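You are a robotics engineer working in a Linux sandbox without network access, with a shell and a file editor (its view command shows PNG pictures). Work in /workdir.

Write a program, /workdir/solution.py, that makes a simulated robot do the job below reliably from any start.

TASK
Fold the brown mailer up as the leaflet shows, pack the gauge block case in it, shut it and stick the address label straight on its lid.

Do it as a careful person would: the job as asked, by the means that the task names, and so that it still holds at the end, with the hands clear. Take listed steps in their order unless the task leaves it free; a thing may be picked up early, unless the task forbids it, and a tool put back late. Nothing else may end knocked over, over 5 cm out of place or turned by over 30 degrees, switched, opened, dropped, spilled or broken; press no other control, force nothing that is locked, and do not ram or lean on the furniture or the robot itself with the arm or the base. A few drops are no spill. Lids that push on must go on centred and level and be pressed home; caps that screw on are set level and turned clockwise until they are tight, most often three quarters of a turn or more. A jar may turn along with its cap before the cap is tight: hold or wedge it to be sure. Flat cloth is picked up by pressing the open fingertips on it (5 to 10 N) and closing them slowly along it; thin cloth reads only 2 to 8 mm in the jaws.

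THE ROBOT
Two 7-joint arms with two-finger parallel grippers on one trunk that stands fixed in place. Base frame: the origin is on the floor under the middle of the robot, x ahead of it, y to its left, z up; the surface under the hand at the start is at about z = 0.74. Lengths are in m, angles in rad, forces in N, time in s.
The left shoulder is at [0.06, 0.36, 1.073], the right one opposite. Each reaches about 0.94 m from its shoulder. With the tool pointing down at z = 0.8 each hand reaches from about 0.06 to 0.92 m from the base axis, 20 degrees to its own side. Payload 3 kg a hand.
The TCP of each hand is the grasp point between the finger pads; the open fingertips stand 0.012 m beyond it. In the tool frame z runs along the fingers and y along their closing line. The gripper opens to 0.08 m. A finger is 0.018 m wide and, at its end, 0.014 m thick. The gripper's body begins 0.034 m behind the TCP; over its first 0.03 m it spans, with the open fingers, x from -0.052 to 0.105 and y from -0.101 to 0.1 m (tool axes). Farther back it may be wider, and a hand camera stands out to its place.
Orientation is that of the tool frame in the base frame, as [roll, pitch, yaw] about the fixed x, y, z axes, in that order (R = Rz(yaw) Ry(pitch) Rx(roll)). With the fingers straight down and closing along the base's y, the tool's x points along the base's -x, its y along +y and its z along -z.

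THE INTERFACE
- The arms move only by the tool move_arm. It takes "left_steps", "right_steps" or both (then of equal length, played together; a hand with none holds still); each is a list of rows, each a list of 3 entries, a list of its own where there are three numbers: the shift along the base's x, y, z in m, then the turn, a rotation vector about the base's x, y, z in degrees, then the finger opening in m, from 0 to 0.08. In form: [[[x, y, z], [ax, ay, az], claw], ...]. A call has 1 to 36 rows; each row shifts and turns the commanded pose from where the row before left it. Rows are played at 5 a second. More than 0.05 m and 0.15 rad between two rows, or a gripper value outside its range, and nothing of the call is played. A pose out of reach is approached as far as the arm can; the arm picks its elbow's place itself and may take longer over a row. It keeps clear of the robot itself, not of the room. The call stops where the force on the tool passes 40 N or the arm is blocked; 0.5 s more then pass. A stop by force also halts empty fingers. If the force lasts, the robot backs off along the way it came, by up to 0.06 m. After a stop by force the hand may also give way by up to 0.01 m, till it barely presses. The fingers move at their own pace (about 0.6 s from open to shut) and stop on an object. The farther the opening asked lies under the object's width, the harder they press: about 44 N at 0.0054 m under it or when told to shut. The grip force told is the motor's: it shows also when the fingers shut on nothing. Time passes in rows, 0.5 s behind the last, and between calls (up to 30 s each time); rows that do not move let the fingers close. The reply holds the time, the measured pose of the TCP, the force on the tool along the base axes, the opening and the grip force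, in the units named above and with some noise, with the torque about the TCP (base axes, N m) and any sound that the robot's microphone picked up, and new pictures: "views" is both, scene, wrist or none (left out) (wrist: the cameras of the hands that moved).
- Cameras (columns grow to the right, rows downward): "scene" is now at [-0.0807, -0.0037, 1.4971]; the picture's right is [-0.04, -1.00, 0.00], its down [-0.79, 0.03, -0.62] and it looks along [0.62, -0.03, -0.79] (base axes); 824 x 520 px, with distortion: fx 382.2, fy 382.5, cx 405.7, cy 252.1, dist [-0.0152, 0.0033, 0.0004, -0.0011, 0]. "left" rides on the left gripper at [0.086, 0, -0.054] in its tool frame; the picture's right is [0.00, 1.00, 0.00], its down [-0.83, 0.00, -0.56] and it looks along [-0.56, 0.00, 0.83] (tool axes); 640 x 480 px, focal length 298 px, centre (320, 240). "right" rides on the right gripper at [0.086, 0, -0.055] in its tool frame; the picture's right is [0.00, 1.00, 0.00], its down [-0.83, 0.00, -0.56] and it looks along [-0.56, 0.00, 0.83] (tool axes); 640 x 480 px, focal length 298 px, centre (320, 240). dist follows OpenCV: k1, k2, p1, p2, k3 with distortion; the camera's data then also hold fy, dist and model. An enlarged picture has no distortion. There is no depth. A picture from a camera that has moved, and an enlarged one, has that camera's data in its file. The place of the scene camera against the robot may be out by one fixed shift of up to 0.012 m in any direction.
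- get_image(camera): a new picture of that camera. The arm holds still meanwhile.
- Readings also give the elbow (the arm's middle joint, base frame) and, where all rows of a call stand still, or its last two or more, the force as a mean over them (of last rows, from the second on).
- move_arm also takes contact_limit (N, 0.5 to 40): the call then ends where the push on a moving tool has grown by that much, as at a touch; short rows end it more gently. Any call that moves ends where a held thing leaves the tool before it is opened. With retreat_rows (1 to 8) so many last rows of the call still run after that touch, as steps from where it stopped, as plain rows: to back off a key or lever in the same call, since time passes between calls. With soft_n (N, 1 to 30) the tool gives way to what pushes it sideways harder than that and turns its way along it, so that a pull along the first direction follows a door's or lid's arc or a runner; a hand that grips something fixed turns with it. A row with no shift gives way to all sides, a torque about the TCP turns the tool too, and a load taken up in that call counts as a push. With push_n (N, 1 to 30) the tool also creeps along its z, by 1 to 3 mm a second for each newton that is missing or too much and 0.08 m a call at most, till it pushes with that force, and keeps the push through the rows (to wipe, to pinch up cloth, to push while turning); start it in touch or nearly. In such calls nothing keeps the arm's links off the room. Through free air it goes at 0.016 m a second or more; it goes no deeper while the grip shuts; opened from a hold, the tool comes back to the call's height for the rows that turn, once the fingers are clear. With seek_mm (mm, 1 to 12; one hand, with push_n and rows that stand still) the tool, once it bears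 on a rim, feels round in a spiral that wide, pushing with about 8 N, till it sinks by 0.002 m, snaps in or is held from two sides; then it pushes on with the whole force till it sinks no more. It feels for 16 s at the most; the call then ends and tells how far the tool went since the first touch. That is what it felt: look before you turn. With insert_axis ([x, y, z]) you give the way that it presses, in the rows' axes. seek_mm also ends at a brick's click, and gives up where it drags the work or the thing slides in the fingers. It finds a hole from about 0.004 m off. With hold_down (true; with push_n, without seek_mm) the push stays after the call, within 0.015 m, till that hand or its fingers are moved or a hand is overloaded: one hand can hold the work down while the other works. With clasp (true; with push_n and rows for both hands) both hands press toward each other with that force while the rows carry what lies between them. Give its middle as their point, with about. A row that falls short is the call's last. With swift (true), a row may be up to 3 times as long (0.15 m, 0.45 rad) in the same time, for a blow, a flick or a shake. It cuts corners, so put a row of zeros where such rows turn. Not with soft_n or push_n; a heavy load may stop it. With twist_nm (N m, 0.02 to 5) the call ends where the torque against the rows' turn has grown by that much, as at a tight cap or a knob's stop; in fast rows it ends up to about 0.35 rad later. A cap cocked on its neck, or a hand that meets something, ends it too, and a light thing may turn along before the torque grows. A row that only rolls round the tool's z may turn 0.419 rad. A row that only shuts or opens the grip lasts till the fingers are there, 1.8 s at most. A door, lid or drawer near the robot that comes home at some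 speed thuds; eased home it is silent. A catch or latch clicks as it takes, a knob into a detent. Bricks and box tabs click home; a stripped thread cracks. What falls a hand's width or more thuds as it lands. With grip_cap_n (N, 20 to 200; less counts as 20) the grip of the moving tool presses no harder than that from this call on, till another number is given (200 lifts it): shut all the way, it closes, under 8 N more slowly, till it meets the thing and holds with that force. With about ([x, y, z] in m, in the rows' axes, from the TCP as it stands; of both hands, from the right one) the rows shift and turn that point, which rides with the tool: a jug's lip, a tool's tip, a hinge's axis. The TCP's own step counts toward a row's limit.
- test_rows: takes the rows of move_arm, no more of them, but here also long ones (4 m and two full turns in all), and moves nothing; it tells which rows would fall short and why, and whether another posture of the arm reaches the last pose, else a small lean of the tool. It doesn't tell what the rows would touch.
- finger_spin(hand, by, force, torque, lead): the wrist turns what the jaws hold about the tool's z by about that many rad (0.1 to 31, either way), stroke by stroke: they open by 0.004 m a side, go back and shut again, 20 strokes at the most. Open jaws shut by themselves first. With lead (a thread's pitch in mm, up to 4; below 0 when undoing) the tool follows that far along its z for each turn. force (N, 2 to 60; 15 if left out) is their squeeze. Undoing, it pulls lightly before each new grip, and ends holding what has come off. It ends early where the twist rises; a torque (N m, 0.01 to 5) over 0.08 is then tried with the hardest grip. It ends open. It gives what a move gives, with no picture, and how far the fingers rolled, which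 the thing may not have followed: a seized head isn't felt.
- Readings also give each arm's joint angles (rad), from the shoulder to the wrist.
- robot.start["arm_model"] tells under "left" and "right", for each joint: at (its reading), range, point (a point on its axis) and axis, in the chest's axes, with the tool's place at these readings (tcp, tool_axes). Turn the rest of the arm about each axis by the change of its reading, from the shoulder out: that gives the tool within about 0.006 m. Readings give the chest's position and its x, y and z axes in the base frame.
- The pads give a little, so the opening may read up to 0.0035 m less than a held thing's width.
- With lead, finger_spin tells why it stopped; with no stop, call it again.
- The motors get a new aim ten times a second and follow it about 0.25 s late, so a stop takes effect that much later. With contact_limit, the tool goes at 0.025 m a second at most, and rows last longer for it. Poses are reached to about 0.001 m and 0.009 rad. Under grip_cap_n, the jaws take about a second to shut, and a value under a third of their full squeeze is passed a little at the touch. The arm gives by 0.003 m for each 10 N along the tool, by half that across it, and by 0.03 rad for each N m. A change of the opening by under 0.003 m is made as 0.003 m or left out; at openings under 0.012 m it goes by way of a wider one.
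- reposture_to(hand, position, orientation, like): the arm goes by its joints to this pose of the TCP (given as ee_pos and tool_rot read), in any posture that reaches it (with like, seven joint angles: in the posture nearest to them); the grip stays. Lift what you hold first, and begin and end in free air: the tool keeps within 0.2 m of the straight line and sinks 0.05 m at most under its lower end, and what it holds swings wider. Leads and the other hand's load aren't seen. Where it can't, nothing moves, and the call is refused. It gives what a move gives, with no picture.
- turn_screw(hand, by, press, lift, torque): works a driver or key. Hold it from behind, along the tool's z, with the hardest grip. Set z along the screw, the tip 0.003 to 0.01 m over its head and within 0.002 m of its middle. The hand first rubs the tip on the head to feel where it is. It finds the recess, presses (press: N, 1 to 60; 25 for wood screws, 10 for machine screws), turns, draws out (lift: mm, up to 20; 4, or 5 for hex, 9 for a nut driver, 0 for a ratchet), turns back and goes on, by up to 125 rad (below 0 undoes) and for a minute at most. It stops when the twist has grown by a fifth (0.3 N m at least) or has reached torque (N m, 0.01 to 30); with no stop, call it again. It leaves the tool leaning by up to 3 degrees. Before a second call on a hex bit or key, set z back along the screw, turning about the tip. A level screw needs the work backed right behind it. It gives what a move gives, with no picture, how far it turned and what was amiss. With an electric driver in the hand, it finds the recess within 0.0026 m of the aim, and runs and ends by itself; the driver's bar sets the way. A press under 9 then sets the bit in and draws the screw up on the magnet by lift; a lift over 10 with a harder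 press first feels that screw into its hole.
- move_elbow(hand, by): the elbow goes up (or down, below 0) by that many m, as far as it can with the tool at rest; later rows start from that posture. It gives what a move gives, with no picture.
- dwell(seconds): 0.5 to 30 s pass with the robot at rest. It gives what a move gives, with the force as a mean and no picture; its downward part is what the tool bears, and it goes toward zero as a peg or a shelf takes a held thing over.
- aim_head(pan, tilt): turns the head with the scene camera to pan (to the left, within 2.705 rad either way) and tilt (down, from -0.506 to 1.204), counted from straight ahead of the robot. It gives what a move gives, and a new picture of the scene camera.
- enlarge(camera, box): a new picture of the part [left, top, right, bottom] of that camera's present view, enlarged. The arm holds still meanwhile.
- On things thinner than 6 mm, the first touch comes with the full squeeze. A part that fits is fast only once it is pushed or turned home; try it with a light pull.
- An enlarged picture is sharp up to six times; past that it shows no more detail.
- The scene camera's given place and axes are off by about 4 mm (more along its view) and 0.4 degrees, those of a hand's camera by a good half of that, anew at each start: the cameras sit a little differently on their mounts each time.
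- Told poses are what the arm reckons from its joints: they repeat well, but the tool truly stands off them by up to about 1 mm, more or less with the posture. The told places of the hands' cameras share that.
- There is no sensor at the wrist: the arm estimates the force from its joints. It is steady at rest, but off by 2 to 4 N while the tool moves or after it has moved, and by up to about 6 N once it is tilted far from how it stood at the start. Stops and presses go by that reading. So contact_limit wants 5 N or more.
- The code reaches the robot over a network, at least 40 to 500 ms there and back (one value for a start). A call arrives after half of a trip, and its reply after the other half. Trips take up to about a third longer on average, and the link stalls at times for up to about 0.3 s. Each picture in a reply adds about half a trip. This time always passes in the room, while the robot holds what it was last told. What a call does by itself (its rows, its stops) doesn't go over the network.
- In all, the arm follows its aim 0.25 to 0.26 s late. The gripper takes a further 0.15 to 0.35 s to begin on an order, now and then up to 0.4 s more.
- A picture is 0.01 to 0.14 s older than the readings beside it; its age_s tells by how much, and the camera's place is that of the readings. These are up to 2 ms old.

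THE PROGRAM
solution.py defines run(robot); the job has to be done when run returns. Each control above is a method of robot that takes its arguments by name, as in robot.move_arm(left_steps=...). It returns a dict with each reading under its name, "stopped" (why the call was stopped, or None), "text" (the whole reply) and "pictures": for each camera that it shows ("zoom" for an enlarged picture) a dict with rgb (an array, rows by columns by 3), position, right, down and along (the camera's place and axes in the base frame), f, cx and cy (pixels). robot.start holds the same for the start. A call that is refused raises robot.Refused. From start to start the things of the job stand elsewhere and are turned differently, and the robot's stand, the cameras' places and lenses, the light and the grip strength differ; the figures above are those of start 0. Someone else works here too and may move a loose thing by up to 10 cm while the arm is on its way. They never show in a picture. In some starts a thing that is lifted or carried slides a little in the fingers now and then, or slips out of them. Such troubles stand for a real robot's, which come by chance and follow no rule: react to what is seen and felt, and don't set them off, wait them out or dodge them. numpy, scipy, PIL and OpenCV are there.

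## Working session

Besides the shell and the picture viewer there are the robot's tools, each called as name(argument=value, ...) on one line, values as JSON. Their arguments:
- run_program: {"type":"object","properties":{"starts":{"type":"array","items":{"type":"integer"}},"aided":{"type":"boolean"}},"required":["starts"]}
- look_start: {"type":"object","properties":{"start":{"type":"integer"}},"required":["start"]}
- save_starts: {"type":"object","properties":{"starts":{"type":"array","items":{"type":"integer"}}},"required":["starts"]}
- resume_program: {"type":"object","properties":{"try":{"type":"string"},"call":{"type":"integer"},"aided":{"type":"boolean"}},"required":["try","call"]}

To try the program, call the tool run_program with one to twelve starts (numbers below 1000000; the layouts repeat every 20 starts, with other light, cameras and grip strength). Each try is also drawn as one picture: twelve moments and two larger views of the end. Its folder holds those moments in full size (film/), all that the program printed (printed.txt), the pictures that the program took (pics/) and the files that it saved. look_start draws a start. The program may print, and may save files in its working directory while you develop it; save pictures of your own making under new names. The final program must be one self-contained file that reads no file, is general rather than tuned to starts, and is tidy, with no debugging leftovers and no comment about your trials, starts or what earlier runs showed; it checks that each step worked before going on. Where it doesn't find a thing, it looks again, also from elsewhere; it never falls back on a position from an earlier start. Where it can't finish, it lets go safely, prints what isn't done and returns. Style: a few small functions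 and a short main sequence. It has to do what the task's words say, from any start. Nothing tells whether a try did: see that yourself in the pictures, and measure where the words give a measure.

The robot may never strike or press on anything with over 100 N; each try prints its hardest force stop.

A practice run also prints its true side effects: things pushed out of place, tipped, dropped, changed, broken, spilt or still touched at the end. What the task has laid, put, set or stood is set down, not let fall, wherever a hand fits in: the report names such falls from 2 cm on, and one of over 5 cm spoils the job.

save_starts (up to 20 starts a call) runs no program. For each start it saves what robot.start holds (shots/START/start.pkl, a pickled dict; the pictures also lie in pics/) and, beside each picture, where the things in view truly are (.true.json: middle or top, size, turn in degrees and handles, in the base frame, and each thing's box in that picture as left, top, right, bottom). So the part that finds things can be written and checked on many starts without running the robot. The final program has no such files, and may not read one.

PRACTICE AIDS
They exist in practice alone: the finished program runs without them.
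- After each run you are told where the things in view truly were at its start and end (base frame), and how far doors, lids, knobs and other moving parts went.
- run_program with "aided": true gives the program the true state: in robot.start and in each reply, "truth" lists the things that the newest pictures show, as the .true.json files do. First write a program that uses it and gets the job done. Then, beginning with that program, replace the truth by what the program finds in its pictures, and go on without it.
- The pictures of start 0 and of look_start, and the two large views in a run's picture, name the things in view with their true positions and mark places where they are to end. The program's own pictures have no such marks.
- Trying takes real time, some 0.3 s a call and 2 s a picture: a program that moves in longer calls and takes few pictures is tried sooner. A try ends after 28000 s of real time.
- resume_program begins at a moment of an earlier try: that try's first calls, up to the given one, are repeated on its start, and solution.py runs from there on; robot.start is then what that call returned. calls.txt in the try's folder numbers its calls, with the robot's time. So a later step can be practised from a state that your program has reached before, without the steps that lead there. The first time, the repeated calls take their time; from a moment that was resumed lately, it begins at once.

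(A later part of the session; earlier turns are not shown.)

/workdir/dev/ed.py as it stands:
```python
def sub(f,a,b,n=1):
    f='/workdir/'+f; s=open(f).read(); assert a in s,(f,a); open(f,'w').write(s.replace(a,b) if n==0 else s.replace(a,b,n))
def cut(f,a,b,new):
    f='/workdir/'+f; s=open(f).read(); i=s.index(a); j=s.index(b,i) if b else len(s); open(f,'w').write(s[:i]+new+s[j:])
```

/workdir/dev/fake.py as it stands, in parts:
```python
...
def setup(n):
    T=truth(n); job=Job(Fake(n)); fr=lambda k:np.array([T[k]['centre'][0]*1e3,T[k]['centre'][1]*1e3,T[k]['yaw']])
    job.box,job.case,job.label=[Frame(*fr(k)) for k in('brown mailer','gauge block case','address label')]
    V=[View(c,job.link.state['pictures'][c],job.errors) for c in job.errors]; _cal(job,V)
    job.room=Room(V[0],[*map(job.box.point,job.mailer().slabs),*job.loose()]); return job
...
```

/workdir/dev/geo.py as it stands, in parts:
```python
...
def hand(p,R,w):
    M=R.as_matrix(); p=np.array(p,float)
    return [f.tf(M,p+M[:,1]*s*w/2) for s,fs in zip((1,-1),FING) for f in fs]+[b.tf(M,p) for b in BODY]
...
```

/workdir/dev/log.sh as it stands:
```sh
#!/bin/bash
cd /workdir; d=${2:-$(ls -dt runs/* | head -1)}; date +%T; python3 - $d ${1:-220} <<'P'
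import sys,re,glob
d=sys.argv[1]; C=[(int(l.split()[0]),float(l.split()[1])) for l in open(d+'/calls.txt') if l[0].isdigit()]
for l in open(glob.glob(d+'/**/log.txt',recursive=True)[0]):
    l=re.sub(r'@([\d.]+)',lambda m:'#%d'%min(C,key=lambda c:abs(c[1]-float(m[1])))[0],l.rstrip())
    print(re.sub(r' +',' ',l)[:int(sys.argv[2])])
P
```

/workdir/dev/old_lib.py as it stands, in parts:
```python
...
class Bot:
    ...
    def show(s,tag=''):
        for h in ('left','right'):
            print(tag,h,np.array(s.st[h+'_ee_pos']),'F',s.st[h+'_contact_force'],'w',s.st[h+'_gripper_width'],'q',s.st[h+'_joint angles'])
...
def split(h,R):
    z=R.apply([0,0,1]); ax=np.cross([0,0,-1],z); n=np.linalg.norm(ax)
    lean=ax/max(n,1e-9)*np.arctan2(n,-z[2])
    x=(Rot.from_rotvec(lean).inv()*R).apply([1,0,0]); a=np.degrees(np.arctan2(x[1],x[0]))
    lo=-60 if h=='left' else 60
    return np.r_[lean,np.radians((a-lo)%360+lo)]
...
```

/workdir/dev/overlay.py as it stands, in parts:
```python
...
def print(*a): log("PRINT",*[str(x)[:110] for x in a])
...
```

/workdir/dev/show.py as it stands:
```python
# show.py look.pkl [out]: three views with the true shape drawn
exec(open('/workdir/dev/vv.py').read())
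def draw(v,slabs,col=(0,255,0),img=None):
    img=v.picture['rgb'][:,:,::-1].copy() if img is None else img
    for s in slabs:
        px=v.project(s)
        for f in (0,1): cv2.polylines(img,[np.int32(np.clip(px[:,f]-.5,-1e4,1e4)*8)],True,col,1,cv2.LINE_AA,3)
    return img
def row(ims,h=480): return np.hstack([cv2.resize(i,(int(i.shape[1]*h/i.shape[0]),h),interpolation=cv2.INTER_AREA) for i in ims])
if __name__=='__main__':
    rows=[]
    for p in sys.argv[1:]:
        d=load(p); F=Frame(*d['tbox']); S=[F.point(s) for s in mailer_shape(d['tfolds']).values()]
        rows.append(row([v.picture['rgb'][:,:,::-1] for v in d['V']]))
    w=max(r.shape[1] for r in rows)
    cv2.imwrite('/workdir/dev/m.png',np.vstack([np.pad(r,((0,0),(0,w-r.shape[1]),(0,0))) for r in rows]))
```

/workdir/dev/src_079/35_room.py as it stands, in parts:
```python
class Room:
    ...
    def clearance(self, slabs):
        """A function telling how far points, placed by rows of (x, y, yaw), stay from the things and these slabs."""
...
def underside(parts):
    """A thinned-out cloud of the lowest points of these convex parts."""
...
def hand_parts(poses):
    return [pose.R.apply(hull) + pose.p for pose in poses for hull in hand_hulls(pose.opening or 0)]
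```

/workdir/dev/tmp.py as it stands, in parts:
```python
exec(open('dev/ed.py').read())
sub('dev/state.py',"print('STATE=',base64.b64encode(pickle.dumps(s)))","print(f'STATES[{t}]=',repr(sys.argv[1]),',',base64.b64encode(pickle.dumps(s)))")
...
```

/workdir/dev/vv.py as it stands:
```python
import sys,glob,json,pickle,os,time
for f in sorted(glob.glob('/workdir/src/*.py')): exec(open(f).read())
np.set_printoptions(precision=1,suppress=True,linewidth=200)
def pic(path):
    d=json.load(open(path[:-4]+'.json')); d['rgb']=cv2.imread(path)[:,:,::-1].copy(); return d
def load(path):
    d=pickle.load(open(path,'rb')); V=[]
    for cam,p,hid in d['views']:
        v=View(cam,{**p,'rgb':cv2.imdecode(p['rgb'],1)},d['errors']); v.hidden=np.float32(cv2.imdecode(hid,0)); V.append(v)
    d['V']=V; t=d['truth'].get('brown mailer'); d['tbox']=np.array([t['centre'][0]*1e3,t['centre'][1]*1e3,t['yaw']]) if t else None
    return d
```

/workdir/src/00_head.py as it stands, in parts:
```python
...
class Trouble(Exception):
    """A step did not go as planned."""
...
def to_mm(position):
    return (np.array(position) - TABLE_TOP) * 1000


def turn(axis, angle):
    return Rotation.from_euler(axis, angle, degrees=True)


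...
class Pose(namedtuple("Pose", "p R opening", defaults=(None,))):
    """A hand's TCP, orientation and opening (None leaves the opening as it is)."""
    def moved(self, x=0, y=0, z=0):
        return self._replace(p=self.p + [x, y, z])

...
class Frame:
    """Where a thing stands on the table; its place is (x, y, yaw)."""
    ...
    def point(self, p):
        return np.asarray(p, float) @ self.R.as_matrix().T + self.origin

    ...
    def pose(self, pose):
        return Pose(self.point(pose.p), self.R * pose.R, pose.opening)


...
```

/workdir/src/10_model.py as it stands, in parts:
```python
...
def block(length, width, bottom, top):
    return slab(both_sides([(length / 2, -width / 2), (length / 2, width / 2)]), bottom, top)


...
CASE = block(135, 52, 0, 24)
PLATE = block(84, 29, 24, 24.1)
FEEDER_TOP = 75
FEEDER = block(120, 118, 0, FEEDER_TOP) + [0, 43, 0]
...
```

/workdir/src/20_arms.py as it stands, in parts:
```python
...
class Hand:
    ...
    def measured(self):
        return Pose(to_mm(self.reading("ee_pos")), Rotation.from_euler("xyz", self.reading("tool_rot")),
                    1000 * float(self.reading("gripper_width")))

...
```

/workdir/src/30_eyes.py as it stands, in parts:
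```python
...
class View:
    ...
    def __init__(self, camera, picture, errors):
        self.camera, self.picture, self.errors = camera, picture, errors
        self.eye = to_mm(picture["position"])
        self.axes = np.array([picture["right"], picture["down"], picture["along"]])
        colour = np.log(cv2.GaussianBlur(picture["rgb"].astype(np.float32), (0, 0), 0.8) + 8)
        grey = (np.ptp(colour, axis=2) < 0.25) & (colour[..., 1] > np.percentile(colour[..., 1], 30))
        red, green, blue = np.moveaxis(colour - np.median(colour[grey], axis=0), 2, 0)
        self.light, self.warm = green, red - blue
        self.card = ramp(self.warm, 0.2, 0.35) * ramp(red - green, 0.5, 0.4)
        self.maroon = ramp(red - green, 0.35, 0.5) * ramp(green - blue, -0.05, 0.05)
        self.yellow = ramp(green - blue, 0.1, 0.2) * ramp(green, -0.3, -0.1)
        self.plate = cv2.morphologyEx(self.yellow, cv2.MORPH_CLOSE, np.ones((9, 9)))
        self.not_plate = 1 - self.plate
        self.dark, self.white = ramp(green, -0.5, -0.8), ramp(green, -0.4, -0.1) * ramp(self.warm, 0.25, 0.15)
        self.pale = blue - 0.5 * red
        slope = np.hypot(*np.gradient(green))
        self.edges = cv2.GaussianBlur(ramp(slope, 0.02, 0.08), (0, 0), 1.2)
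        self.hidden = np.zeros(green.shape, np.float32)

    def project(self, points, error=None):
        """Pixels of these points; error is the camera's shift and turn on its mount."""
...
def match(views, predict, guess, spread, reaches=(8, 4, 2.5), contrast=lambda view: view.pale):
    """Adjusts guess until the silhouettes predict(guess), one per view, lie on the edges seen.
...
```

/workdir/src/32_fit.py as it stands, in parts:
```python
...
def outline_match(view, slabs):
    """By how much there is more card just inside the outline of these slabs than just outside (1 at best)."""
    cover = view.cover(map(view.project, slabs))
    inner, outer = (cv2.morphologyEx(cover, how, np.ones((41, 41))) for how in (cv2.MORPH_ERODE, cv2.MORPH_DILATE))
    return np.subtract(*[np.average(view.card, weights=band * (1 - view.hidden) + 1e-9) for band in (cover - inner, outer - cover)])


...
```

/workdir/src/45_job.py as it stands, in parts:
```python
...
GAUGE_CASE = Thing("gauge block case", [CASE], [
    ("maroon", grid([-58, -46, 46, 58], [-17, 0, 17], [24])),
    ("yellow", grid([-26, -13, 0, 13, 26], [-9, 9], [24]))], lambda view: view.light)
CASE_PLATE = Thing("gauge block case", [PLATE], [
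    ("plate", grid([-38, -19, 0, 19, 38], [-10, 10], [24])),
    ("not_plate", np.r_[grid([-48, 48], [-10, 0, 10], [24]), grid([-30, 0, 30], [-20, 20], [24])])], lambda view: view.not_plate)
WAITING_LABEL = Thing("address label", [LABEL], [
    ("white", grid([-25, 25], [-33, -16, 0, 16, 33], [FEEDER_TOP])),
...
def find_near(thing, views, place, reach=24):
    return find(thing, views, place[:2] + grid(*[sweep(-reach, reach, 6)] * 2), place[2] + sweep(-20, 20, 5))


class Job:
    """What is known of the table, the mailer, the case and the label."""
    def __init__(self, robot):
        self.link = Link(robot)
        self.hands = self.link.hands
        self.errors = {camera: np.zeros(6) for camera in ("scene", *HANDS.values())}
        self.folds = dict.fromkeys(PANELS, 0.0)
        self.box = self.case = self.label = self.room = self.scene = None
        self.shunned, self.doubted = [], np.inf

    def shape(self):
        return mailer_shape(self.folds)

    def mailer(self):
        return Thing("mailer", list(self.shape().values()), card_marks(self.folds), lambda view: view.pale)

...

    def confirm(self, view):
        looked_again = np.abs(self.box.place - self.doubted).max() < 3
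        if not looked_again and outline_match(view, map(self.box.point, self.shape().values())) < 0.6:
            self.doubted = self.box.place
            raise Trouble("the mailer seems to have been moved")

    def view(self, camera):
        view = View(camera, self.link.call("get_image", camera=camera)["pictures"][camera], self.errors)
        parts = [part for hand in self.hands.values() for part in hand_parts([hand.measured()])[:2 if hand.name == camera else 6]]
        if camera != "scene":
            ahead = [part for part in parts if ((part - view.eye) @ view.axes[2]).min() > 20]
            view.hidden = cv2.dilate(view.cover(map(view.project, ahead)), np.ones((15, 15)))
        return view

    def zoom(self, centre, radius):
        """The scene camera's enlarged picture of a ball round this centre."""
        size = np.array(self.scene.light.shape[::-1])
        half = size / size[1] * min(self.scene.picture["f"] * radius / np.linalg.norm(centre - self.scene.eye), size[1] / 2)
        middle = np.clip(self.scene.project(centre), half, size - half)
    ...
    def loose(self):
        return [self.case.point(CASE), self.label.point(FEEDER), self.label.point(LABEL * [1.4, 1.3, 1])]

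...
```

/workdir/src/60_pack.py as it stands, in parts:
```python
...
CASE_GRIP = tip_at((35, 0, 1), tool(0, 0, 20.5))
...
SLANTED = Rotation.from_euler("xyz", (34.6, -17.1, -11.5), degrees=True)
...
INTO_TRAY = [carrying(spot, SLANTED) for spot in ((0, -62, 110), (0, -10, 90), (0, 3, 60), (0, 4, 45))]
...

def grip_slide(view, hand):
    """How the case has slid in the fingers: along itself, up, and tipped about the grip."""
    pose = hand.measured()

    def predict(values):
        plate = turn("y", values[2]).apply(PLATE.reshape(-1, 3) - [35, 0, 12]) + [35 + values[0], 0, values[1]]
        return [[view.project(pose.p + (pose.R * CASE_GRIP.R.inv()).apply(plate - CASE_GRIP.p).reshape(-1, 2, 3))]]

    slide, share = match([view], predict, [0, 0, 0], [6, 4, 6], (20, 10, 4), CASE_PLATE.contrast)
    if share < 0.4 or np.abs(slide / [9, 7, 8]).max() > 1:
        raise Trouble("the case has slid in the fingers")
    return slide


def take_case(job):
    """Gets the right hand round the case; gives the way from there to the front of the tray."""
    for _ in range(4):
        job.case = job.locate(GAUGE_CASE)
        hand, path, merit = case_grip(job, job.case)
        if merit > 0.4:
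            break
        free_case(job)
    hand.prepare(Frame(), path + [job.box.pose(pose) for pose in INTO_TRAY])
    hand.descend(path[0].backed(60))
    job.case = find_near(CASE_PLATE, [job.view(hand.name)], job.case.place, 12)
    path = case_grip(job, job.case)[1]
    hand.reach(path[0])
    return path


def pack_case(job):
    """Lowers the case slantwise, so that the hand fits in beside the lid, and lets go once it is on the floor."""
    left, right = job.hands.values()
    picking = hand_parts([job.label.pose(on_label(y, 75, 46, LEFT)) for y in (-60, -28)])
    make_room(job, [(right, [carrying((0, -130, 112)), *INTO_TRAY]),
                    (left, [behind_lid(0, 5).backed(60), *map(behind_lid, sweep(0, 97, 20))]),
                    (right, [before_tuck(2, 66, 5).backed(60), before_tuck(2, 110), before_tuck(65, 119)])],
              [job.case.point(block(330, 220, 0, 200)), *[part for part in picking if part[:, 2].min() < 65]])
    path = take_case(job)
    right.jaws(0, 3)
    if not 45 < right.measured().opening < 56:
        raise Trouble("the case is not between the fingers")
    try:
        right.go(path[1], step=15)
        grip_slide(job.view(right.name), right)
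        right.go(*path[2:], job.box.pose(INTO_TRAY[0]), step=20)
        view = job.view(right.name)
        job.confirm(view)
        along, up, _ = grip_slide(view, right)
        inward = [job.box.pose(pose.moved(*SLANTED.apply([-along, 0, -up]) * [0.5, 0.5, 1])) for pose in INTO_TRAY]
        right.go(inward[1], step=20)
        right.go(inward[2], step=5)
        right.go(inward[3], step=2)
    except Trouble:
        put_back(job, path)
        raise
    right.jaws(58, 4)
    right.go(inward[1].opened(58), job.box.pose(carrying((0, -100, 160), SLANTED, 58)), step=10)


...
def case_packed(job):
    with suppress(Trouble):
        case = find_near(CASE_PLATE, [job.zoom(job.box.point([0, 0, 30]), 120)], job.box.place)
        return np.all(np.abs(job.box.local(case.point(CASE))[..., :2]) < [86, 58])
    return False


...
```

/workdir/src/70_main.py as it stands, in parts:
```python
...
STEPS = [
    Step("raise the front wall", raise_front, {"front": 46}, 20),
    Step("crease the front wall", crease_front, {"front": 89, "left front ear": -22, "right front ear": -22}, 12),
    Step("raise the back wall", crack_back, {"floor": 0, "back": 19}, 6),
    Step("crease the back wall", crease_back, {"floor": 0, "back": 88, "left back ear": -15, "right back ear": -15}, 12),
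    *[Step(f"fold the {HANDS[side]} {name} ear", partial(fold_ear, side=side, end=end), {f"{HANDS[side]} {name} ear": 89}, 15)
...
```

```bash
cd /workdir; for s in 13 22 29 17 4 36 25 1; do echo == $s; dev/log.sh 190 runs/083_start$s | tail -n +2 | grep -v "^calib\|^ *\^\|^ *~\|^$\|^located\|raise front\|crease front\|label near" | sed 's/\([0-9]\.[0-9]\)\/[0-9]\.[0-9]/\1/g'; done
```

```text
== 13
#50 >> stopped in row 8 (right hand): force at 47 N
Traceback (most recent call last):
 File "solution.py", line 314, in go
 self.link.play({self: poses}, step, **options)
 File "solution.py", line 266, in play
 raise Trouble(reply["stopped"])
<run_path>.Trouble: stopped in row 8 (right hand): the force on the tool passed its limit at 47 N (the readings are from after the stop); the commanded pose is now the measured one
 at take_case:1411 free_case:1385 descend:391 [394. 46. -91.] [-373.6 -3.8 299.9] [ 0.7 2.6 -0.7] [242.6 165.2 38.9] [0.7 1.2 1.9]
#67 case: moved err [ 0.3 0.6 -0.5] F 3
pinch 0 2.70 22.00 [-0.2 0.2 -0.1]
pinch 0.60 2.70 21.70 [-0.2 0.2 -0.1]
pinch 1.60 2.90 3.60 [-11.2 -1.8 -0.1]
STUCK 1.60 2.90 2.90 -11.33 [-1.4 0.4 -1.8]
 down [-0.2 -0.1 -0.4]
 narrower 6.06
 held [1.7 0.5 1.6] FW=86 LFE=-15 RFE=-15
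STUCK 1.60 2.90 2.90 -11.43 [ 0.4 1.1 -0.9]
 down [-0.6 0.9 0.2]
 narrower 6.08
 held [-0.2 1. 0.8] FW=86 LFE=-15 RFE=-15
0 2.7 2.7 2.7 2.7 2.7 2.7 2.7 2.7
0.60 2.7 2.7 2.7 2.7 2.7 2.7 2.7 2.7
1.60 2.9! 2.9! 2.9 2.9 2.9 2.9 2.9 2.9
 at FW=87 LFE=-15 RFE=-15 [393. 34. -98.] [-20.9 -45.8 93.4] [-1. 0.2 -1.6] [478.5 -26.3 300.2] [-0.7 1. 1. ]
#374 MOVED address label [0.494, 0.316, 0.815] -90.00 -> [0.494, 0.316, 0.819] -90.00 0 [0.4596, 0.3178, 0.8252] [0.4001, -0.4201, 1.0402]
#376 MOVED address label [0.495, 0.316, 0.822] -90.00 -> [0.475, 0.315, 0.854] -89.00 57 [0.4541, 0.3176, 0.8861] [0.4002, -0.4201, 1.0402]
#377 MOVED address label [0.475, 0.315, 0.854] -89.00 -> [0.532, 0.316, 0.973] -90.00 50 [0.5071, 0.3185, 1.0023] [0.4001, -0.4201, 1.0402]
#379 MOVED address label [0.532, 0.316, 0.973] -90.00 -> [0.398, 0.011, 0.97] -98.00 52 [0.3747, 0.0172, 1.0003] [0.4001, -0.4202, 1.0402]
#382 MOVED address label [0.398, 0.011, 0.97] -98.00 -> [0.398, 0.012, 0.854] -98.00 52 [0.3743, 0.0174, 0.8843] [0.4318, -0.1222, 1.0098]
 label held [ 2.2 2.2 38.7] -98.00 52 w 0.40
== 22
 ease None left 0.26 1
 ease case right -5.33 3
#73 >> right hand out of reach, : row 4 (row 4: the arm is stretched; short by 0.006 m and 0.0 rad)
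Traceback (most recent call last):
 File "solution.py", line 314, in go
 self.link.play({self: poses}, step, **options)
 File "solution.py", line 264, in play
 raise OutOfReach(line)
<run_path>.OutOfReach: right hand out of reach, approached as far as the arm can: row 4 (row 4: the arm is stretched; short by 0.006 m and 0.0 rad)
 at take_case:1411 free_case:1386 [ 540. -134. -63.] [-557. 130.5 299.8] [-2.1 -1.2 0.2] [329.2 187.6 20.5] [0.6 1.2 1. ]
#90 case: moved err [ 0.9 -0.5 0.4] F 3
pinch 0 2.90 23.40 [ 1. 0.6 -0.2]
pinch 0.60 2.90 24.00 [-0. 0.6 -0.2]
pinch 1.60 3.10 5.40 [ 1. -0.4 -0.2]
STUCK 1.60 2.90 2.90 -10.14 [-1.6 0.7 2.2]
 down [-0.6 -0.2 0.3]
 narrower 6.08
 held [-0.2 0.1 -0.7] FW=87 LFE=-20 RFE=-20
0 2.9 2.9 2.9 2.9 2.9 2.9 2.9 2.9
0.60 2.9 2.9 2.9 2.9 2.9 2.9 2.9 2.9
1.60 3.1 2.9! 3.1 3.1 3.1 3.1 3.1 3.1
 at FW=88 LFE=-19 RFE=-19 [539. -85. -96.] [-25.1 -45.5 92.9] [-0.2 -0.5 -1.4] [ 343.6 -168.7 300.3] [ 0.1 -0.3 1.2]
#413 MOVED address label [0.689, 0.26, 0.818] -79.00 -> [0.684, 0.26, 0.833] -79.00 43 [0.6556, 0.2555, 0.8313] [0.3996, -0.4202, 1.0404]
#414 MOVED address label [0.684, 0.26, 0.833] -79.00 -> [0.674, 0.258, 0.855] -79.00 50 [0.6482, 0.2552, 0.884] [0.3998, -0.42, 1.0403]
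#415 MOVED address label [0.674, 0.258, 0.855] -79.00 -> [0.727, 0.268, 0.972] -79.00 50 [0.7014, 0.2649, 1.0016] [0.3999, -0.42, 1.0403]
#417 MOVED address label [0.727, 0.268, 0.972] -79.00 -> [0.546, -0.106, 0.97] -95.00 52 [0.5216, -0.1018, 1.0002] [0.4, -0.4199, 1.0403]
#420 MOVED address label [0.546, -0.105, 0.97] -95.00 -> [0.545, -0.108, 0.854] -95.00 51 [0.5203, -0.1033, 0.8841] [0.5836, -0.2395, 1.0097]
 label held [-2.2 -1.7 39.1] -95.00 51 w 0.40
== 29
 ease case right 0.07 11
refined [ 3.2 -5.6 1.7]
 slide None true [ 7.3 0.2 -1.4] 2
T the case has slid in the fingers
back [ 2.3 -0.5 0.5] 1.66
 at [532. -80. -97.] [-472.3 -217.9 300.1] [-0.8 -0.4 -1.1] [181.1 147.4 25.9] [ 2.3 -0.5 0.5]
#119 case: moved err [-0.8 1.2 0.3] F 6
pinch 0 2.70 38.30 [0.1 0.8 0.1]
pinch 0.60 2.70 37.80 [ 0.1 -0.2 0.1]
pinch 1.60 2.90 5.80 [-10.9 -0.2 0.1]
STUCK 1.60 2.90 2.90 -10.94 [ 0.3 0.4 -0.3]
 down [ 0. -0.4 -1.5]
 narrower 6.02
 held [-0.4 -1. -0.3] FW=86 LFE=-19 RFE=-19
0 2.7 2.7 2.7 2.7 2.7 2.7 2.7 2.7
0.60 2.7 2.7 2.7 2.7 2.7 2.7 2.7 2.7
1.60 2.9! 3.0 3.0 3.0 3.0 3.0 3.0 3.0
 at FW=88 LFE=-19 RFE=-19 [ 527. -90. -103.] [-22.2 -44.7 92.8] [-0.1 -0.9 -2.1] [ 355.2 -121.7 300.3] [ 2.3 -0.1 -1.8]
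#417 MOVED address label [0.628, 0.197, 0.817] -92.00 -> [0.624, 0.197, 0.834] -92.00 46 [0.5941, 0.2022, 0.8333] [0.3997, -0.4201, 1.0404]
#418 MOVED address label [0.624, 0.197, 0.834] -92.00 -> [0.613, 0.198, 0.853] -92.00 50 [0.5862, 0.2028, 0.8836] [0.4001, -0.42, 1.0403]
#419 MOVED address label [0.613, 0.198, 0.853] -92.00 -> [0.668, 0.195, 0.97] -92.00 49 [0.6404, 0.2004, 1.0009] [0.4001, -0.42, 1.0403]
#421 MOVED address label [0.667, 0.195, 0.97] -92.00 -> [0.532, -0.115, 0.968] -103.00 52 [0.5074, -0.1049, 1.0] [0.3998, -0.4203, 1.0402]
#424 MOVED address label [0.532, -0.115, 0.968] -103.00 -> [0.532, -0.115, 0.852] -103.00 52 [0.5071, -0.1052, 0.8838] [0.5516, -0.2486, 1.0102]
 label held [-4. -2.3 42.1] -103.00 52 w 0.30
== 17
#60 MOVED mailer leaflet [0.823, -0.045, 0.873] -101.00 -> [0.839, -0.036, 0.873] -99.00 0 [0.4, 0.4202, 1.0401] [0.647, -0.1214, 0.9999]
#61 >> stopped in row 7 (right hand): force at 40 N
Traceback (most recent call last):
 File "solution.py", line 314, in go
 self.link.play({self: poses}, step, **options)
 File "solution.py", line 266, in play
 raise Trouble(reply["stopped"])
<run_path>.Trouble: stopped in row 7 (right hand): the force on the tool passed its limit at 40 N (the readings are from after the stop); the commanded pose is now the measured one
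 at take_case:1411 free_case:1385 descend:391 [420. -59. -81.] [-475.6 52.5 300.1] [ 0.3 -1.3 0.7] [ 97.4 214.5 26.8] [ 1.1 1.4 -1.1]
#78 case: moved err [-0.1 1.1 -0.4] F 11
pinch 0 2.60 35.00 [-0.3 -1.2 -0.3]
pinch 0.60 2.60 34.80 [-0.3 0.8 -0.3]
pinch 1.60 3.10 5.20 [-0.3 -1.2 -0.3]
STUCK 0 2.60 2.60 -11.31 [ 1.6 -1.3 0.6]
 down [-1.9 2.1 12.5]
 narrower 3.00
STUCK 0 2.60 2.60 12.99 [ 0.4 -0.9 1.9]
 down [ 0. -0.1 0.3]
 narrower -6.06
 held [-0.3 0. -1.3] FW=87 LFE=-20 RFE=-20
0 2.6 2.6! 2.6! 2.6 2.6 2.6 2.6 2.6
0.60 2.6 2.6 2.6 2.6 2.6 2.6 2.6 2.6
1.60 3.1 3.1 2.9 2.9 3.1 3.1 3.1 3.1
 at FW=88 LFE=-20 RFE=-20 [418. -71. -88.] [-23.3 -51. 92.5] [ 1.4 -0.9 0. ] [ 357.3 -109. 299.7] [-0.4 1.5 -0.4]
#373 MOVED address label [0.492, 0.256, 0.818] -119.00 -> [0.487, 0.259, 0.836] -119.00 51 [0.465, 0.2745, 0.835] [0.3993, -0.4203, 1.0398]
#374 MOVED address label [0.487, 0.259, 0.836] -119.00 -> [0.477, 0.265, 0.851] -118.00 58 [0.4585, 0.2782, 0.8855] [0.3998, -0.42, 1.0397]
#375 MOVED address label [0.477, 0.265, 0.851] -118.00 -> [0.527, 0.237, 0.97] -118.00 50 [0.5042, 0.2527, 1.0012] [0.3998, -0.4199, 1.0397]
#377 MOVED address label [0.526, 0.237, 0.97] -118.00 -> [0.43, -0.092, 0.967] -88.00 52 [0.4024, -0.0905, 1.0005] [0.3997, -0.4199, 1.0397]
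#380 MOVED address label [0.43, -0.091, 0.967] -88.00 -> [0.431, -0.092, 0.85] -88.00 51 [0.4028, -0.0904, 0.8832] [0.4833, -0.218, 1.0099]
 label held [ 2.6 1.7 43.5] -88.00 51 w 0.50
== 4
 ease None left 0.25 1
#51 MOVED gauge holder [0.558, -0.507, 0.748] -90.00 -> [0.559, -0.511, 0.748] -92.00 0 [0.4002, 0.4199, 1.0397] [0.5779, -0.3498, 0.7612]
#51 MOVED triangle plug gauge [0.586, -0.507, 0.786] -90.00 -> [0.587, -0.512, 0.786] -92.00 0 [0.4002, 0.4199, 1.0397] [0.5779, -0.3498, 0.7612]
#51 MOVED large round plug gauge [0.642, -0.507, 0.786] -90.00 -> [0.643, -0.514, 0.786] -92.00 0 [0.4002, 0.4199, 1.0397] [0.5779, -0.3498, 0.7612]
 ease case right 0.28 11
refined [-2.2 2.4 -0.2]
 slide None true [-0.5 -1.3 -2.1] 4
T the case has slid in the fingers
back [ 0.1 0.4 -0.9] 1.46
 at [ 485. -147. -93.] [-561.3 -109.6 299.8] [-0.4 -1. 0.8] [195. 175.3 25.7] [ 0.1 0.4 -0.9]
#119 case: moved err [-1.4 1.7 0.3] F 5
pinch 0 2.70 29.00 [-1. -0. 0.3]
pinch 0.60 2.70 29.40 [-0. -0. 0.3]
pinch 1.60 3.00 4.20 [-0. -0. 0.3]
STUCK 0 2.70 2.70 -7.02 [ 1.9 -0.6 -0.3]
 down [0.2 0.9 1.1]
 narrower 3.00
0 2.7 2.7 2.7! 2.7 2.7 2.7 2.7 2.7
0.60 2.7 2.7 2.7 2.7 2.7 2.7 2.7 2.7
1.60 3.0 3.0 3.0 3.0 3.0 3.0 3.0 3.0
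 at FW=86 LFE=-12 RFE=-12 [ 478. -158. -99.] [-23.4 -44.6 93. ] [ 2.1 0.1 -0.6] [281.8 -93. 300. ] [-0.1 0.2 -0.7]
#429 MOVED address label [0.649, 0.134, 0.817] -103.00 -> [0.647, 0.135, 0.83] -103.00 35 [0.6145, 0.1462, 0.8301] [0.3996, -0.4204, 1.0401]
#430 MOVED address label [0.647, 0.135, 0.83] -103.00 -> [0.633, 0.137, 0.854] -103.00 50 [0.6079, 0.1472, 0.8849] [0.3999, -0.4203, 1.04]
#431 MOVED address label [0.633, 0.137, 0.854] -103.00 -> [0.686, 0.126, 0.971] -103.00 51 [0.6605, 0.1358, 1.0021] [0.3999, -0.4204, 1.04]
#433 MOVED address label [0.685, 0.126, 0.971] -103.00 -> [0.484, -0.183, 0.969] -99.00 52 [0.4595, -0.1748, 1.0002] [0.3998, -0.4204, 1.04]
#436 MOVED address label [0.484, -0.182, 0.969] -99.00 -> [0.484, -0.182, 0.853] -99.00 52 [0.459, -0.174, 0.8842] [0.5139, -0.3146, 1.0099]
 label held [-3.9 -1.7 40.5] -99.00 51 w 0.30
== 36
refined [0.4 1.4 0.1]
 slide [-2. 1.7 0.2] true [-2.1 -0.4 0.5] 0
 slide [-4.6 0. 0.5] true [-2.1 -0.2 -0.2] 0
back [ 0.9 0.4 -3.3] 0.56
 at [ 436. 104. -100.] [-303.9 -91.4 299.8] [ 0.7 1.7 -1.2] [186.5 237.3 24.8] [ 0.9 0.4 -3.3]
#83 case: moved err [-1. 0.7 -0.5] F 4
pinch 0 2.80 30.60 [-1.5 -0.8 -0.2]
pinch 0.60 2.50 30.70 [12.5 -1.8 -0.2]
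STUCK 0.60 2.50 2.50 12.66 [-0.3 -0.5 -0.3]
 down [0.3 0.6 1.7]
 narrower -6.08
 held [0.3 1.4 0.8] FW=86 LFE=-19 RFE=-19
pinch 1.60 3.10 5.60 [-0.5 -0.8 -0.2]
STUCK 1.60 3.10 3.10 7.72 [-0.8 0.3 1.2]
 down [ 0.8 0.6 -0.1]
 narrower 0.00
0 2.8 2.8 2.8 2.8 2.8 2.8 2.8 2.8
0.60 2.5! 2.8 2.8 2.8 2.8 2.8 2.8 2.8
1.60 3.1 3.1 3.1 3.1! 3.1 3.1 3.1 3.1
 at FW=88 LFE=-19 RFE=-19 [463. 66. -98.] [-21.3 -45.7 93.1] [-0.2 -0.7 -0.4] [505. -88.4 299.9] [-1.1 1.8 -1. ]
#406 MOVED address label [0.577, 0.335, 0.818] -95.00 -> [0.58, 0.335, 0.822] -95.00 0 [0.5415, 0.3407, 0.8306] [0.3999, -0.4201, 1.0399]
#407 MOVED address label [0.58, 0.335, 0.822] -95.00 -> [0.563, 0.335, 0.854] -95.00 50 [0.5355, 0.3404, 0.8851] [0.4001, -0.4199, 1.0398]
#408 MOVED address label [0.563, 0.335, 0.854] -95.00 -> [0.616, 0.331, 0.971] -95.00 51 [0.5893, 0.3361, 1.0024] [0.4, -0.4199, 1.0399]
#410 MOVED address label [0.616, 0.331, 0.971] -95.00 -> [0.47, 0.043, 0.968] -98.00 52 [0.444, 0.049, 1.0002] [0.3998, -0.4203, 1.0398]
#413 MOVED address label [0.47, 0.043, 0.968] -98.00 -> [0.471, 0.043, 0.852] -98.00 52 [0.445, 0.0499, 0.8842] [0.5018, -0.0902, 1.0099]
 label held [-2.3 -1.9 41.7] -98.00 52 w 0.30
== 25
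refined [2.2 0.4 0. ]
 slide [-5.9 1.9 -4.4] true [ 2.7 0. -2.5] 4
 slide [-2.8 2.5 -5.7] true [ 1.9 -0.7 -2.8] 5
back [-0.2 -1.9 -0.4] 1.76
 at [ 490. -62. -137.] [-258.7 -415.5 300.1] [ 1.3 1.9 -0.4] [149.5 234.7 26. ] [-0.2 -1.9 -0.4]
#83 case: moved err [ 0.3 0.7 -0.5] F 6
 table right -2.00 [-1.3 -0.6 1.8]
pinch 0 2.90 23.90 [ 0. 1.4 -0.5]
pinch 0.60 2.60 24.10 [-11. 1.4 0.5]
STUCK 0.60 2.60 2.60 -11.03 [-0.2 0.7 0.2]
 down [-1.2 3.5 12.4]
 narrower 3.26
pinch 1.60 3.00 5.30 [ 0. 0.4 -0.5]
STUCK 0.60 2.70 2.70 13.10 [ 0.4 -0.3 0.3]
 down [-0.4 1.2 -0.9]
 narrower -4.99
 held [ 0. 1.3 -1.3] FW=86 LFE=-18 RFE=-18
0 2.9 2.7 2.9 2.9 2.9 2.9 2.9 2.9
0.60 2.6! 2.7! 2.9 2.9 2.9 2.9 2.9 2.9
1.60 3.0 3.0 3.0 3.0 3.0 3.0 3.0 3.0
 at FW=88 LFE=-17 RFE=-17 [ 458. -100. -98.] [-23.7 -45.5 92.7] [0. 2.1 0. ] [337.2 -81.6 300.2] [-0.4 -0.6 -0.1]
#428 MOVED address label [0.639, 0.133, 0.818] -96.00 -> [0.641, 0.133, 0.823] -96.00 0 [0.6063, 0.1379, 0.831] [0.3997, -0.4203, 1.0402]
#429 MOVED address label [0.641, 0.133, 0.823] -96.00 -> [0.623, 0.136, 0.857] -96.00 50 [0.5984, 0.14, 0.885] [0.4, -0.4202, 1.0402]
#430 MOVED address label [0.623, 0.136, 0.857] -96.00 -> [0.677, 0.131, 0.973] -96.00 50 [0.6525, 0.1347, 1.0017] [0.3999, -0.4202, 1.0402]
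#432 MOVED address label [0.677, 0.13, 0.973] -96.00 -> [0.463, -0.121, 0.971] -98.00 51 [0.4394, -0.1167, 1.0003] [0.3998, -0.4206, 1.0402]
#435 MOVED address label [0.463, -0.121, 0.971] -98.00 -> [0.463, -0.121, 0.854] -98.00 52 [0.4399, -0.1164, 0.8839] [0.4966, -0.2558, 1.0101]
 label held [-1.2 -2.6 38. ] -98.00 52 w 0.40
== 1
refined [-0.3 0.7 0.1]
 slide [-6.6 3.1 -1. ] true [0.3 0.3 0.7] 1
 slide [-6.3 2.7 -1.1] true [1.2 0.3 0.4] 1
back [-0.3 -0.5 -2.9] 0.16
 at [543. -71. -87.] [-499.5 -113. 300.1] [-0.8 3.5 -0.6] [260.7 133.4 24.4] [-0.3 -0.5 -2.9]
#84 case: moved err [-0.1 -0.7 0.4] F 4
 table left -2.00 [ 1.6 -1.5 2.1]
pinch 0 2.70 25.10 [0.2 0.5 0. ]
pinch 0.60 2.70 25.20 [0.2 0.5 0. ]
pinch 1.60 3.00 5.20 [ 0.2 -0.5 0. ]
0 2.7 2.7 2.7 2.7 2.7 2.7 2.7 2.7
0.60 2.7 2.7 2.7 2.7 2.7 2.7 2.7 2.7
1.60 3.0 3.0 3.0 3.0 3.0 3.0 3.0 3.0
 at FW=87 LFE=-18 RFE=-18 [490. -82. -95.] [-21.3 -48.3 93.8] [ 1.1 0. -2. ] [ 347.3 -133.3 299.6] [-0.7 0.6 0.6]
#388 MOVED address label [0.659, 0.144, 0.817] -92.00 -> [0.661, 0.144, 0.822] -92.00 0 [0.6235, 0.1469, 0.8309] [0.3996, -0.42, 1.0401]
#389 MOVED address label [0.661, 0.144, 0.822] -92.00 -> [0.644, 0.145, 0.854] -92.00 50 [0.6173, 0.1475, 0.8841] [0.3999, -0.4199, 1.04]
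#390 MOVED address label [0.644, 0.145, 0.854] -92.00 -> [0.698, 0.143, 0.971] -92.00 50 [0.6709, 0.1453, 1.0018] [0.3999, -0.4198, 1.0401]
#392 MOVED address label [0.698, 0.142, 0.971] -92.00 -> [0.498, -0.104, 0.968] -95.00 52 [0.4721, -0.0998, 1.0] [0.3999, -0.4198, 1.04]
#395 MOVED address label [0.498, -0.103, 0.968] -95.00 -> [0.499, -0.104, 0.852] -95.00 52 [0.4727, -0.0997, 0.8843] [0.5367, -0.2359, 1.0104]
 label held [-2. -1.4 41. ] -95.00 52 w 0.40
```

```bash
cd /workdir; cat > dev/v8.py <<'E'
exec(open('/workdir/dev/show.py').read().split("if __name__")[0])
def looks(pat,tag):
    for f in sorted(glob.glob(pat+'/look*.pkl')):
        if pickle.load(open(f,'rb'))['tag']==tag: yield f,load(f)
def hp(d,h): p,r,w=d['hands'][h]; return Pose(p,Rotation.from_rotvec(r),w)
def sheet(rows,scale=1):
    w=max(r.shape[1] for r in rows); im=np.vstack([np.pad(r,((0,0),(0,w-r.shape[1]),(0,0))) for r in rows]); cv2.imwrite('/workdir/dev/m.png',cv2.resize(im,None,fx=scale,fy=scale,interpolation=cv2.INTER_AREA))
if __name__=='__main__':
    ims=[]
    for s in (29,4,25,1):
        f,d=next(looks(f'runs/083_start{s}','slide')); v=d['V'][0]; pose=hp(d,'right')
        P=pose.p+(pose.R*CASE_GRIP.R.inv()).apply((PLATE-[0,0,12]).reshape(-1,3)-CASE_GRIP.p).reshape(-1,2,3)
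        ims.append(np.vstack([draw(v,[P])[240:,190:450],np.uint8(255*np.dstack([v.hidden,v.plate,v.maroon]))[240:,190:450]]))
    a=next(looks('runs/083_start29','label near'))[1]['V']; b=next(looks('runs/083_start29','label held'))[1]['V']
    sheet([np.hstack(ims),row([v.picture['rgb'][:,:,::-1] for v in (a[0],b[1],b[2])],260)])
E
python3 dev/v8.py
```

```text
(no output)
```

View /workdir/dev/m.png

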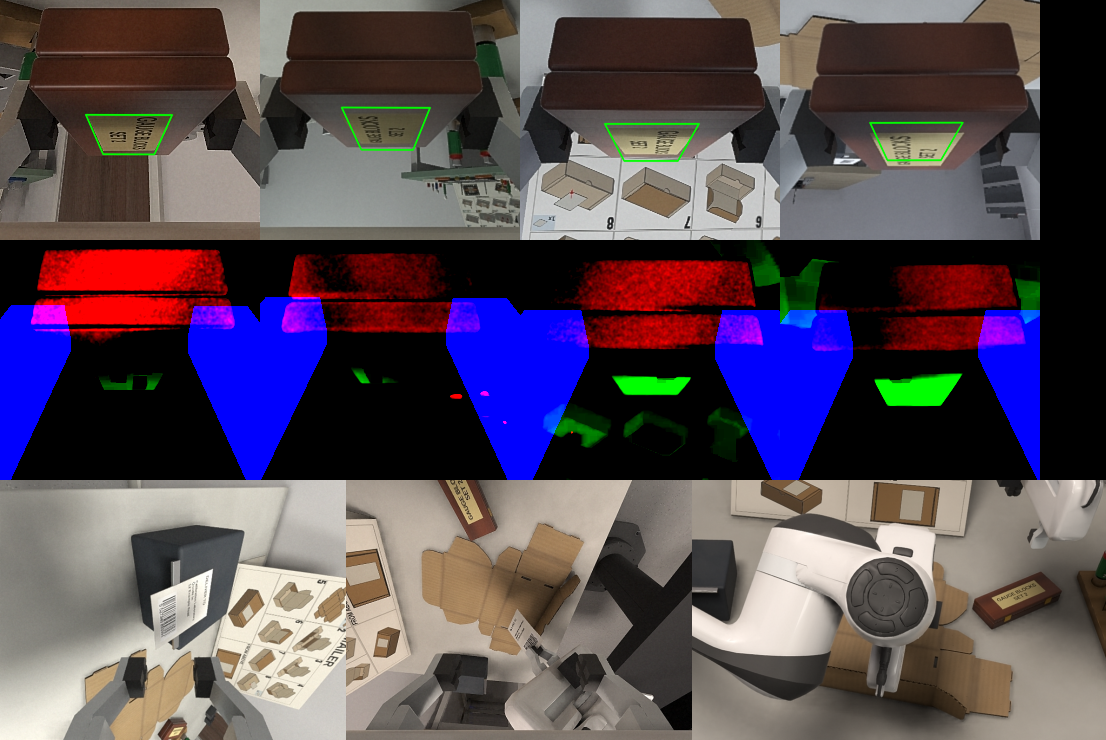

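```bash
cd /workdir; cat > dev/v9.py <<'E'
exec(open('/workdir/dev/v8.py').read().split("if __name__")[0])
def slide(view,pose,start=(0,0,0)):
    def predict(values):
        case = turn("y", values[2]).apply(CASE.reshape(-1, 3) - [35, 0, 12]) + [35 + values[0], 0, values[1]]
        return [[view.project(pose.p + (pose.R * CASE_GRIP.R.inv()).apply(case - CASE_GRIP.p).reshape(-1, 2, 3))]]
    return match([view], predict, start, [6, 3, 5], (30, 14, 6), lambda v:v.light)
for pat,tag in (('runs/083_*','slide'),('runs/079_start21','case up'),('runs/079_start21','case held')):
  for f,d in looks(pat,tag):
    v=d['V'][0]; m=hp(d,'right'); t=d['truth']['gauge block case']
    print(f[9:16],*slide(v,m),'true',(m.R*CASE_GRIP.R.inv()).inv().apply(to_mm(t['centre'])-m.p)+CASE_GRIP.p,t['tilt'])
E
python3 dev/v9.py
```

```text
Traceback (most recent call last):
  File "/workdir/dev/v9.py", line 1, in <module>
    exec(open('/workdir/dev/v8.py').read().split("if __name__")[0])
    ~~~~^^^^^^^^^^^^^^^^^^^^^^^^^^^^^^^^^^^^^^^^^^^^^^^^^^^^^^^^^^^
  File "<string>", line 1
    exec(open('/workdir/dev/show.py').read().split("
                                                   ^
SyntaxError: unterminated string literal (detected at line 1)
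```

```bash
cd /workdir; sed -i '1s/.*/exec(open("\/workdir\/dev\/v8.py").read().split("\\nif __name__")[0])/' dev/v9.py; python3 dev/v9.py
```

```text
start1/ [-2.   1.9 -0.1] 0.6829268292682927 true [0.3 0.3 0.7] 1
start1/ [-1.6  1.5 -0.2] 0.6707317073170732 true [1.2 0.3 0.4] 1
start25 [-0.6  0.  -2.6] 0.7875 true [ 2.7  0.  -2.5] 4
start25 [ 0.6  1.  -4.3] 0.6625 true [ 1.9 -0.7 -2.8] 5
start29 [ 3.2 -0.5 -1.4] 0.6493506493506493 true [ 7.3  0.2 -1.4] 2
start36 [-2.3  1.4  0. ] 0.5875 true [-2.1 -0.4  0.5] 0
start36 [-3.2 -0.2  0.4] 0.6962025316455697 true [-2.1 -0.2 -0.2] 0
start4/ [-2.3  0.2 -3.3] 0.6883116883116883 true [-0.5 -1.3 -2.1] 4
start21 [-2.7  1.2 -0.1] 0.5609756097560976 true [-1.8  0.3 -0.1] 0
start21 [-5.3 -0.6  0.4] 0.7160493827160493 true [-2.7  0.1  0.5] 38
```

```bash
cd /workdir; cat > /tmp/e.py <<'E'
exec(open('dev/ed.py').read())
sub('src/30_eyes.py','''        self.plate = cv2.morphologyEx(self.yellow, cv2.MORPH_CLOSE, np.ones((9, 9)))
        self.not_plate = 1 - self.plate
''','')
sub('src/10_model.py','PLATE = block(84, 29, 24, 24.1)\n','')
cut('src/45_job.py','CASE_PLATE =','WAITING_LABEL =','')
cut('src/45_job.py','    def confirm(','    def view(','''    def confirm(self, view):
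        if outline_match(view, map(self.box.point, self.shape().values())) < 0.6:
            self.doubt("mailer", self.box)

    def recognise(self, thing, frame, hand):
        """Makes sure with this hand's camera that a small thing still stands where it was found."""
        views = [self.view(hand.name)]
        place, share = match(views, partial(placed, views, thing.slabs), frame.place, [3, 3, 2], (10, 6, 3), thing.contrast)
        if share < 0.5 or np.abs((place - frame.place) / [7, 7, 4]).max() > 1:
            self.doubt(thing.name, frame)

    def doubt(self, name, frame):
        """Takes a thing for moved, unless it was doubted at this very place before and found there again."""
        if np.abs(frame.origin - self.doubted.get(name, np.inf)).max() > 3:
            self.doubted[name] = frame.origin
            raise Trouble(f"the {name} seems to have been moved")

''')
sub('src/45_job.py','self.shunned, self.doubted = [], np.inf','self.shunned, self.doubted = [], {}')
cut('src/60_pack.py','def grip_slide(','def take_case','''def grip_slide(view, hand):
    """How far the case has slid along itself in the fingers; Trouble if it hangs too far off to be packed."""
    pose = hand.measured()

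    def predict(slide):
        case = turn("y", slide[2]).apply(CASE.reshape(-1, 3) - [35, 0, 12]) + [35 + slide[0], 0, slide[1]]
        return [[view.project(pose.p + (pose.R * CASE_GRIP.R.inv()).apply(case - CASE_GRIP.p).reshape(-1, 2, 3))]]

    slide, share = match([view], predict, [0, 0, 0], [6, 3, 5], (30, 14, 6), GAUGE_CASE.contrast)
    if share < 0.35 or np.abs(slide / [14, 8, 13]).max() > 1:
        raise Trouble("the case has slid in the fingers")
    return slide[0]


''')
sub('src/60_pack.py','''    job.case = find_near(CASE_PLATE, [job.view(hand.name)], job.case.place, 12)
    path = case_grip(job, job.case)[1]
''','''    job.recognise(GAUGE_CASE, job.case, hand)
''')
sub('src/60_pack.py','''        along, up, _ = grip_slide(view, right)
        inward = [job.box.pose(pose.moved(*SLANTED.apply([-along, 0, -up]) * [0.5, 0.5, 1])) for pose in INTO_TRAY]
''','''        along = grip_slide(view, right)
        inward = [job.box.pose(pose.moved(x=-along / 2)) for pose in INTO_TRAY]
''')
sub('src/60_pack.py','find_near(CASE_PLATE, [job.zoom','find_near(GAUGE_CASE, [job.zoom')
E
python3 /tmp/e.py; cat > dev/f3.py <<'E'
exec(open('/workdir/dev/fake.py').read().split("if __name__")[0]); DEV['sites']=0
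Job.recognise=lambda *a:0
_cg=case_grip; depth=[0]
def case_grip(job,case):
    r=_cg(job,case)
    if case is job.case:
        cl=job.room.clearance(job.loose()[1:] + [job.box.point(s) for s in job.mailer().slabs if s[..., 2].max() < 60])
        builtins.print('   grip',case.place.round(),'cam',round(np.degrees(np.arctan2(*r[1][0].R.apply([1,0,0])[1::-1]))),'merit %.2f ease %.2f'%(r[2],DEV['ease']),'gaps',[int(cl(underside(hand_parts([p])),[0,0,0])) for p in r[1][:4]])
    return r
for n in map(int,sys.argv[1:]):
    job=setup(n)
    for s in STEPS[:12]: job.folds.update(s.folds)
    job.box=Frame(job.room.edge+170,-20,-90); DEV['step']='pack case'; builtins.print('==',n,job.room.edge)
    try: pack_case(job)
    except Trouble as e: builtins.print(e)
    builtins.print('   box',job.box.place)
E
(python3 dev/f3.py 0 1 2 3 4 5 6 7 8 9 > /tmp/a.txt 2>&1 & python3 dev/f3.py 10 11 12 13 14 15 16 17 18 19 > /tmp/b.txt 2>&1; wait); cat /tmp/a.txt /tmp/b.txt | tr -d '\n' | sed 's/==/\n/g; s/  */ /g; s/\. / /g; s/\.\]/]/g' | cut -c1-420
```

```text
 0 298.0 tight pack case -0.5 0.44 tight pack case 0.44 0.44 grip [ 558 -265 -106] cam -106 merit -0.50 ease -1.98 gaps [-28, 62, 49, 73] push [22.1 76.9 0 ] [ 0.3 0.9 -0.4] [-0.1 -0.4 -0.9] 0.5713703440064085 grip [ 580 -188 -106] cam -106 merit 1.00 ease -1.61 gaps [33, 100, 100, 100]Traceback (most recent call last): File "/workdir/dev/f3.py", line 14, in <module> try: pack_case(job) ~~~~~~~~~^^^^^ File "<string>"
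 10 248.0 grip [ 518 -189 150] cam -30 merit 1.00 ease 1.21 gaps [28, 71, 100, 100]Traceback (most recent call last): File "/workdir/dev/f3.py", line 14, in <module> try: pack_case(job) ~~~~~~~~~^^^^^ File "<string>", line 92, in pack_case File "<string>", line 63, in movedValueError: setting an array element with a sequence The requested array has an inhomogeneous shape after 1 dimensions The detected shape was (3,)
```

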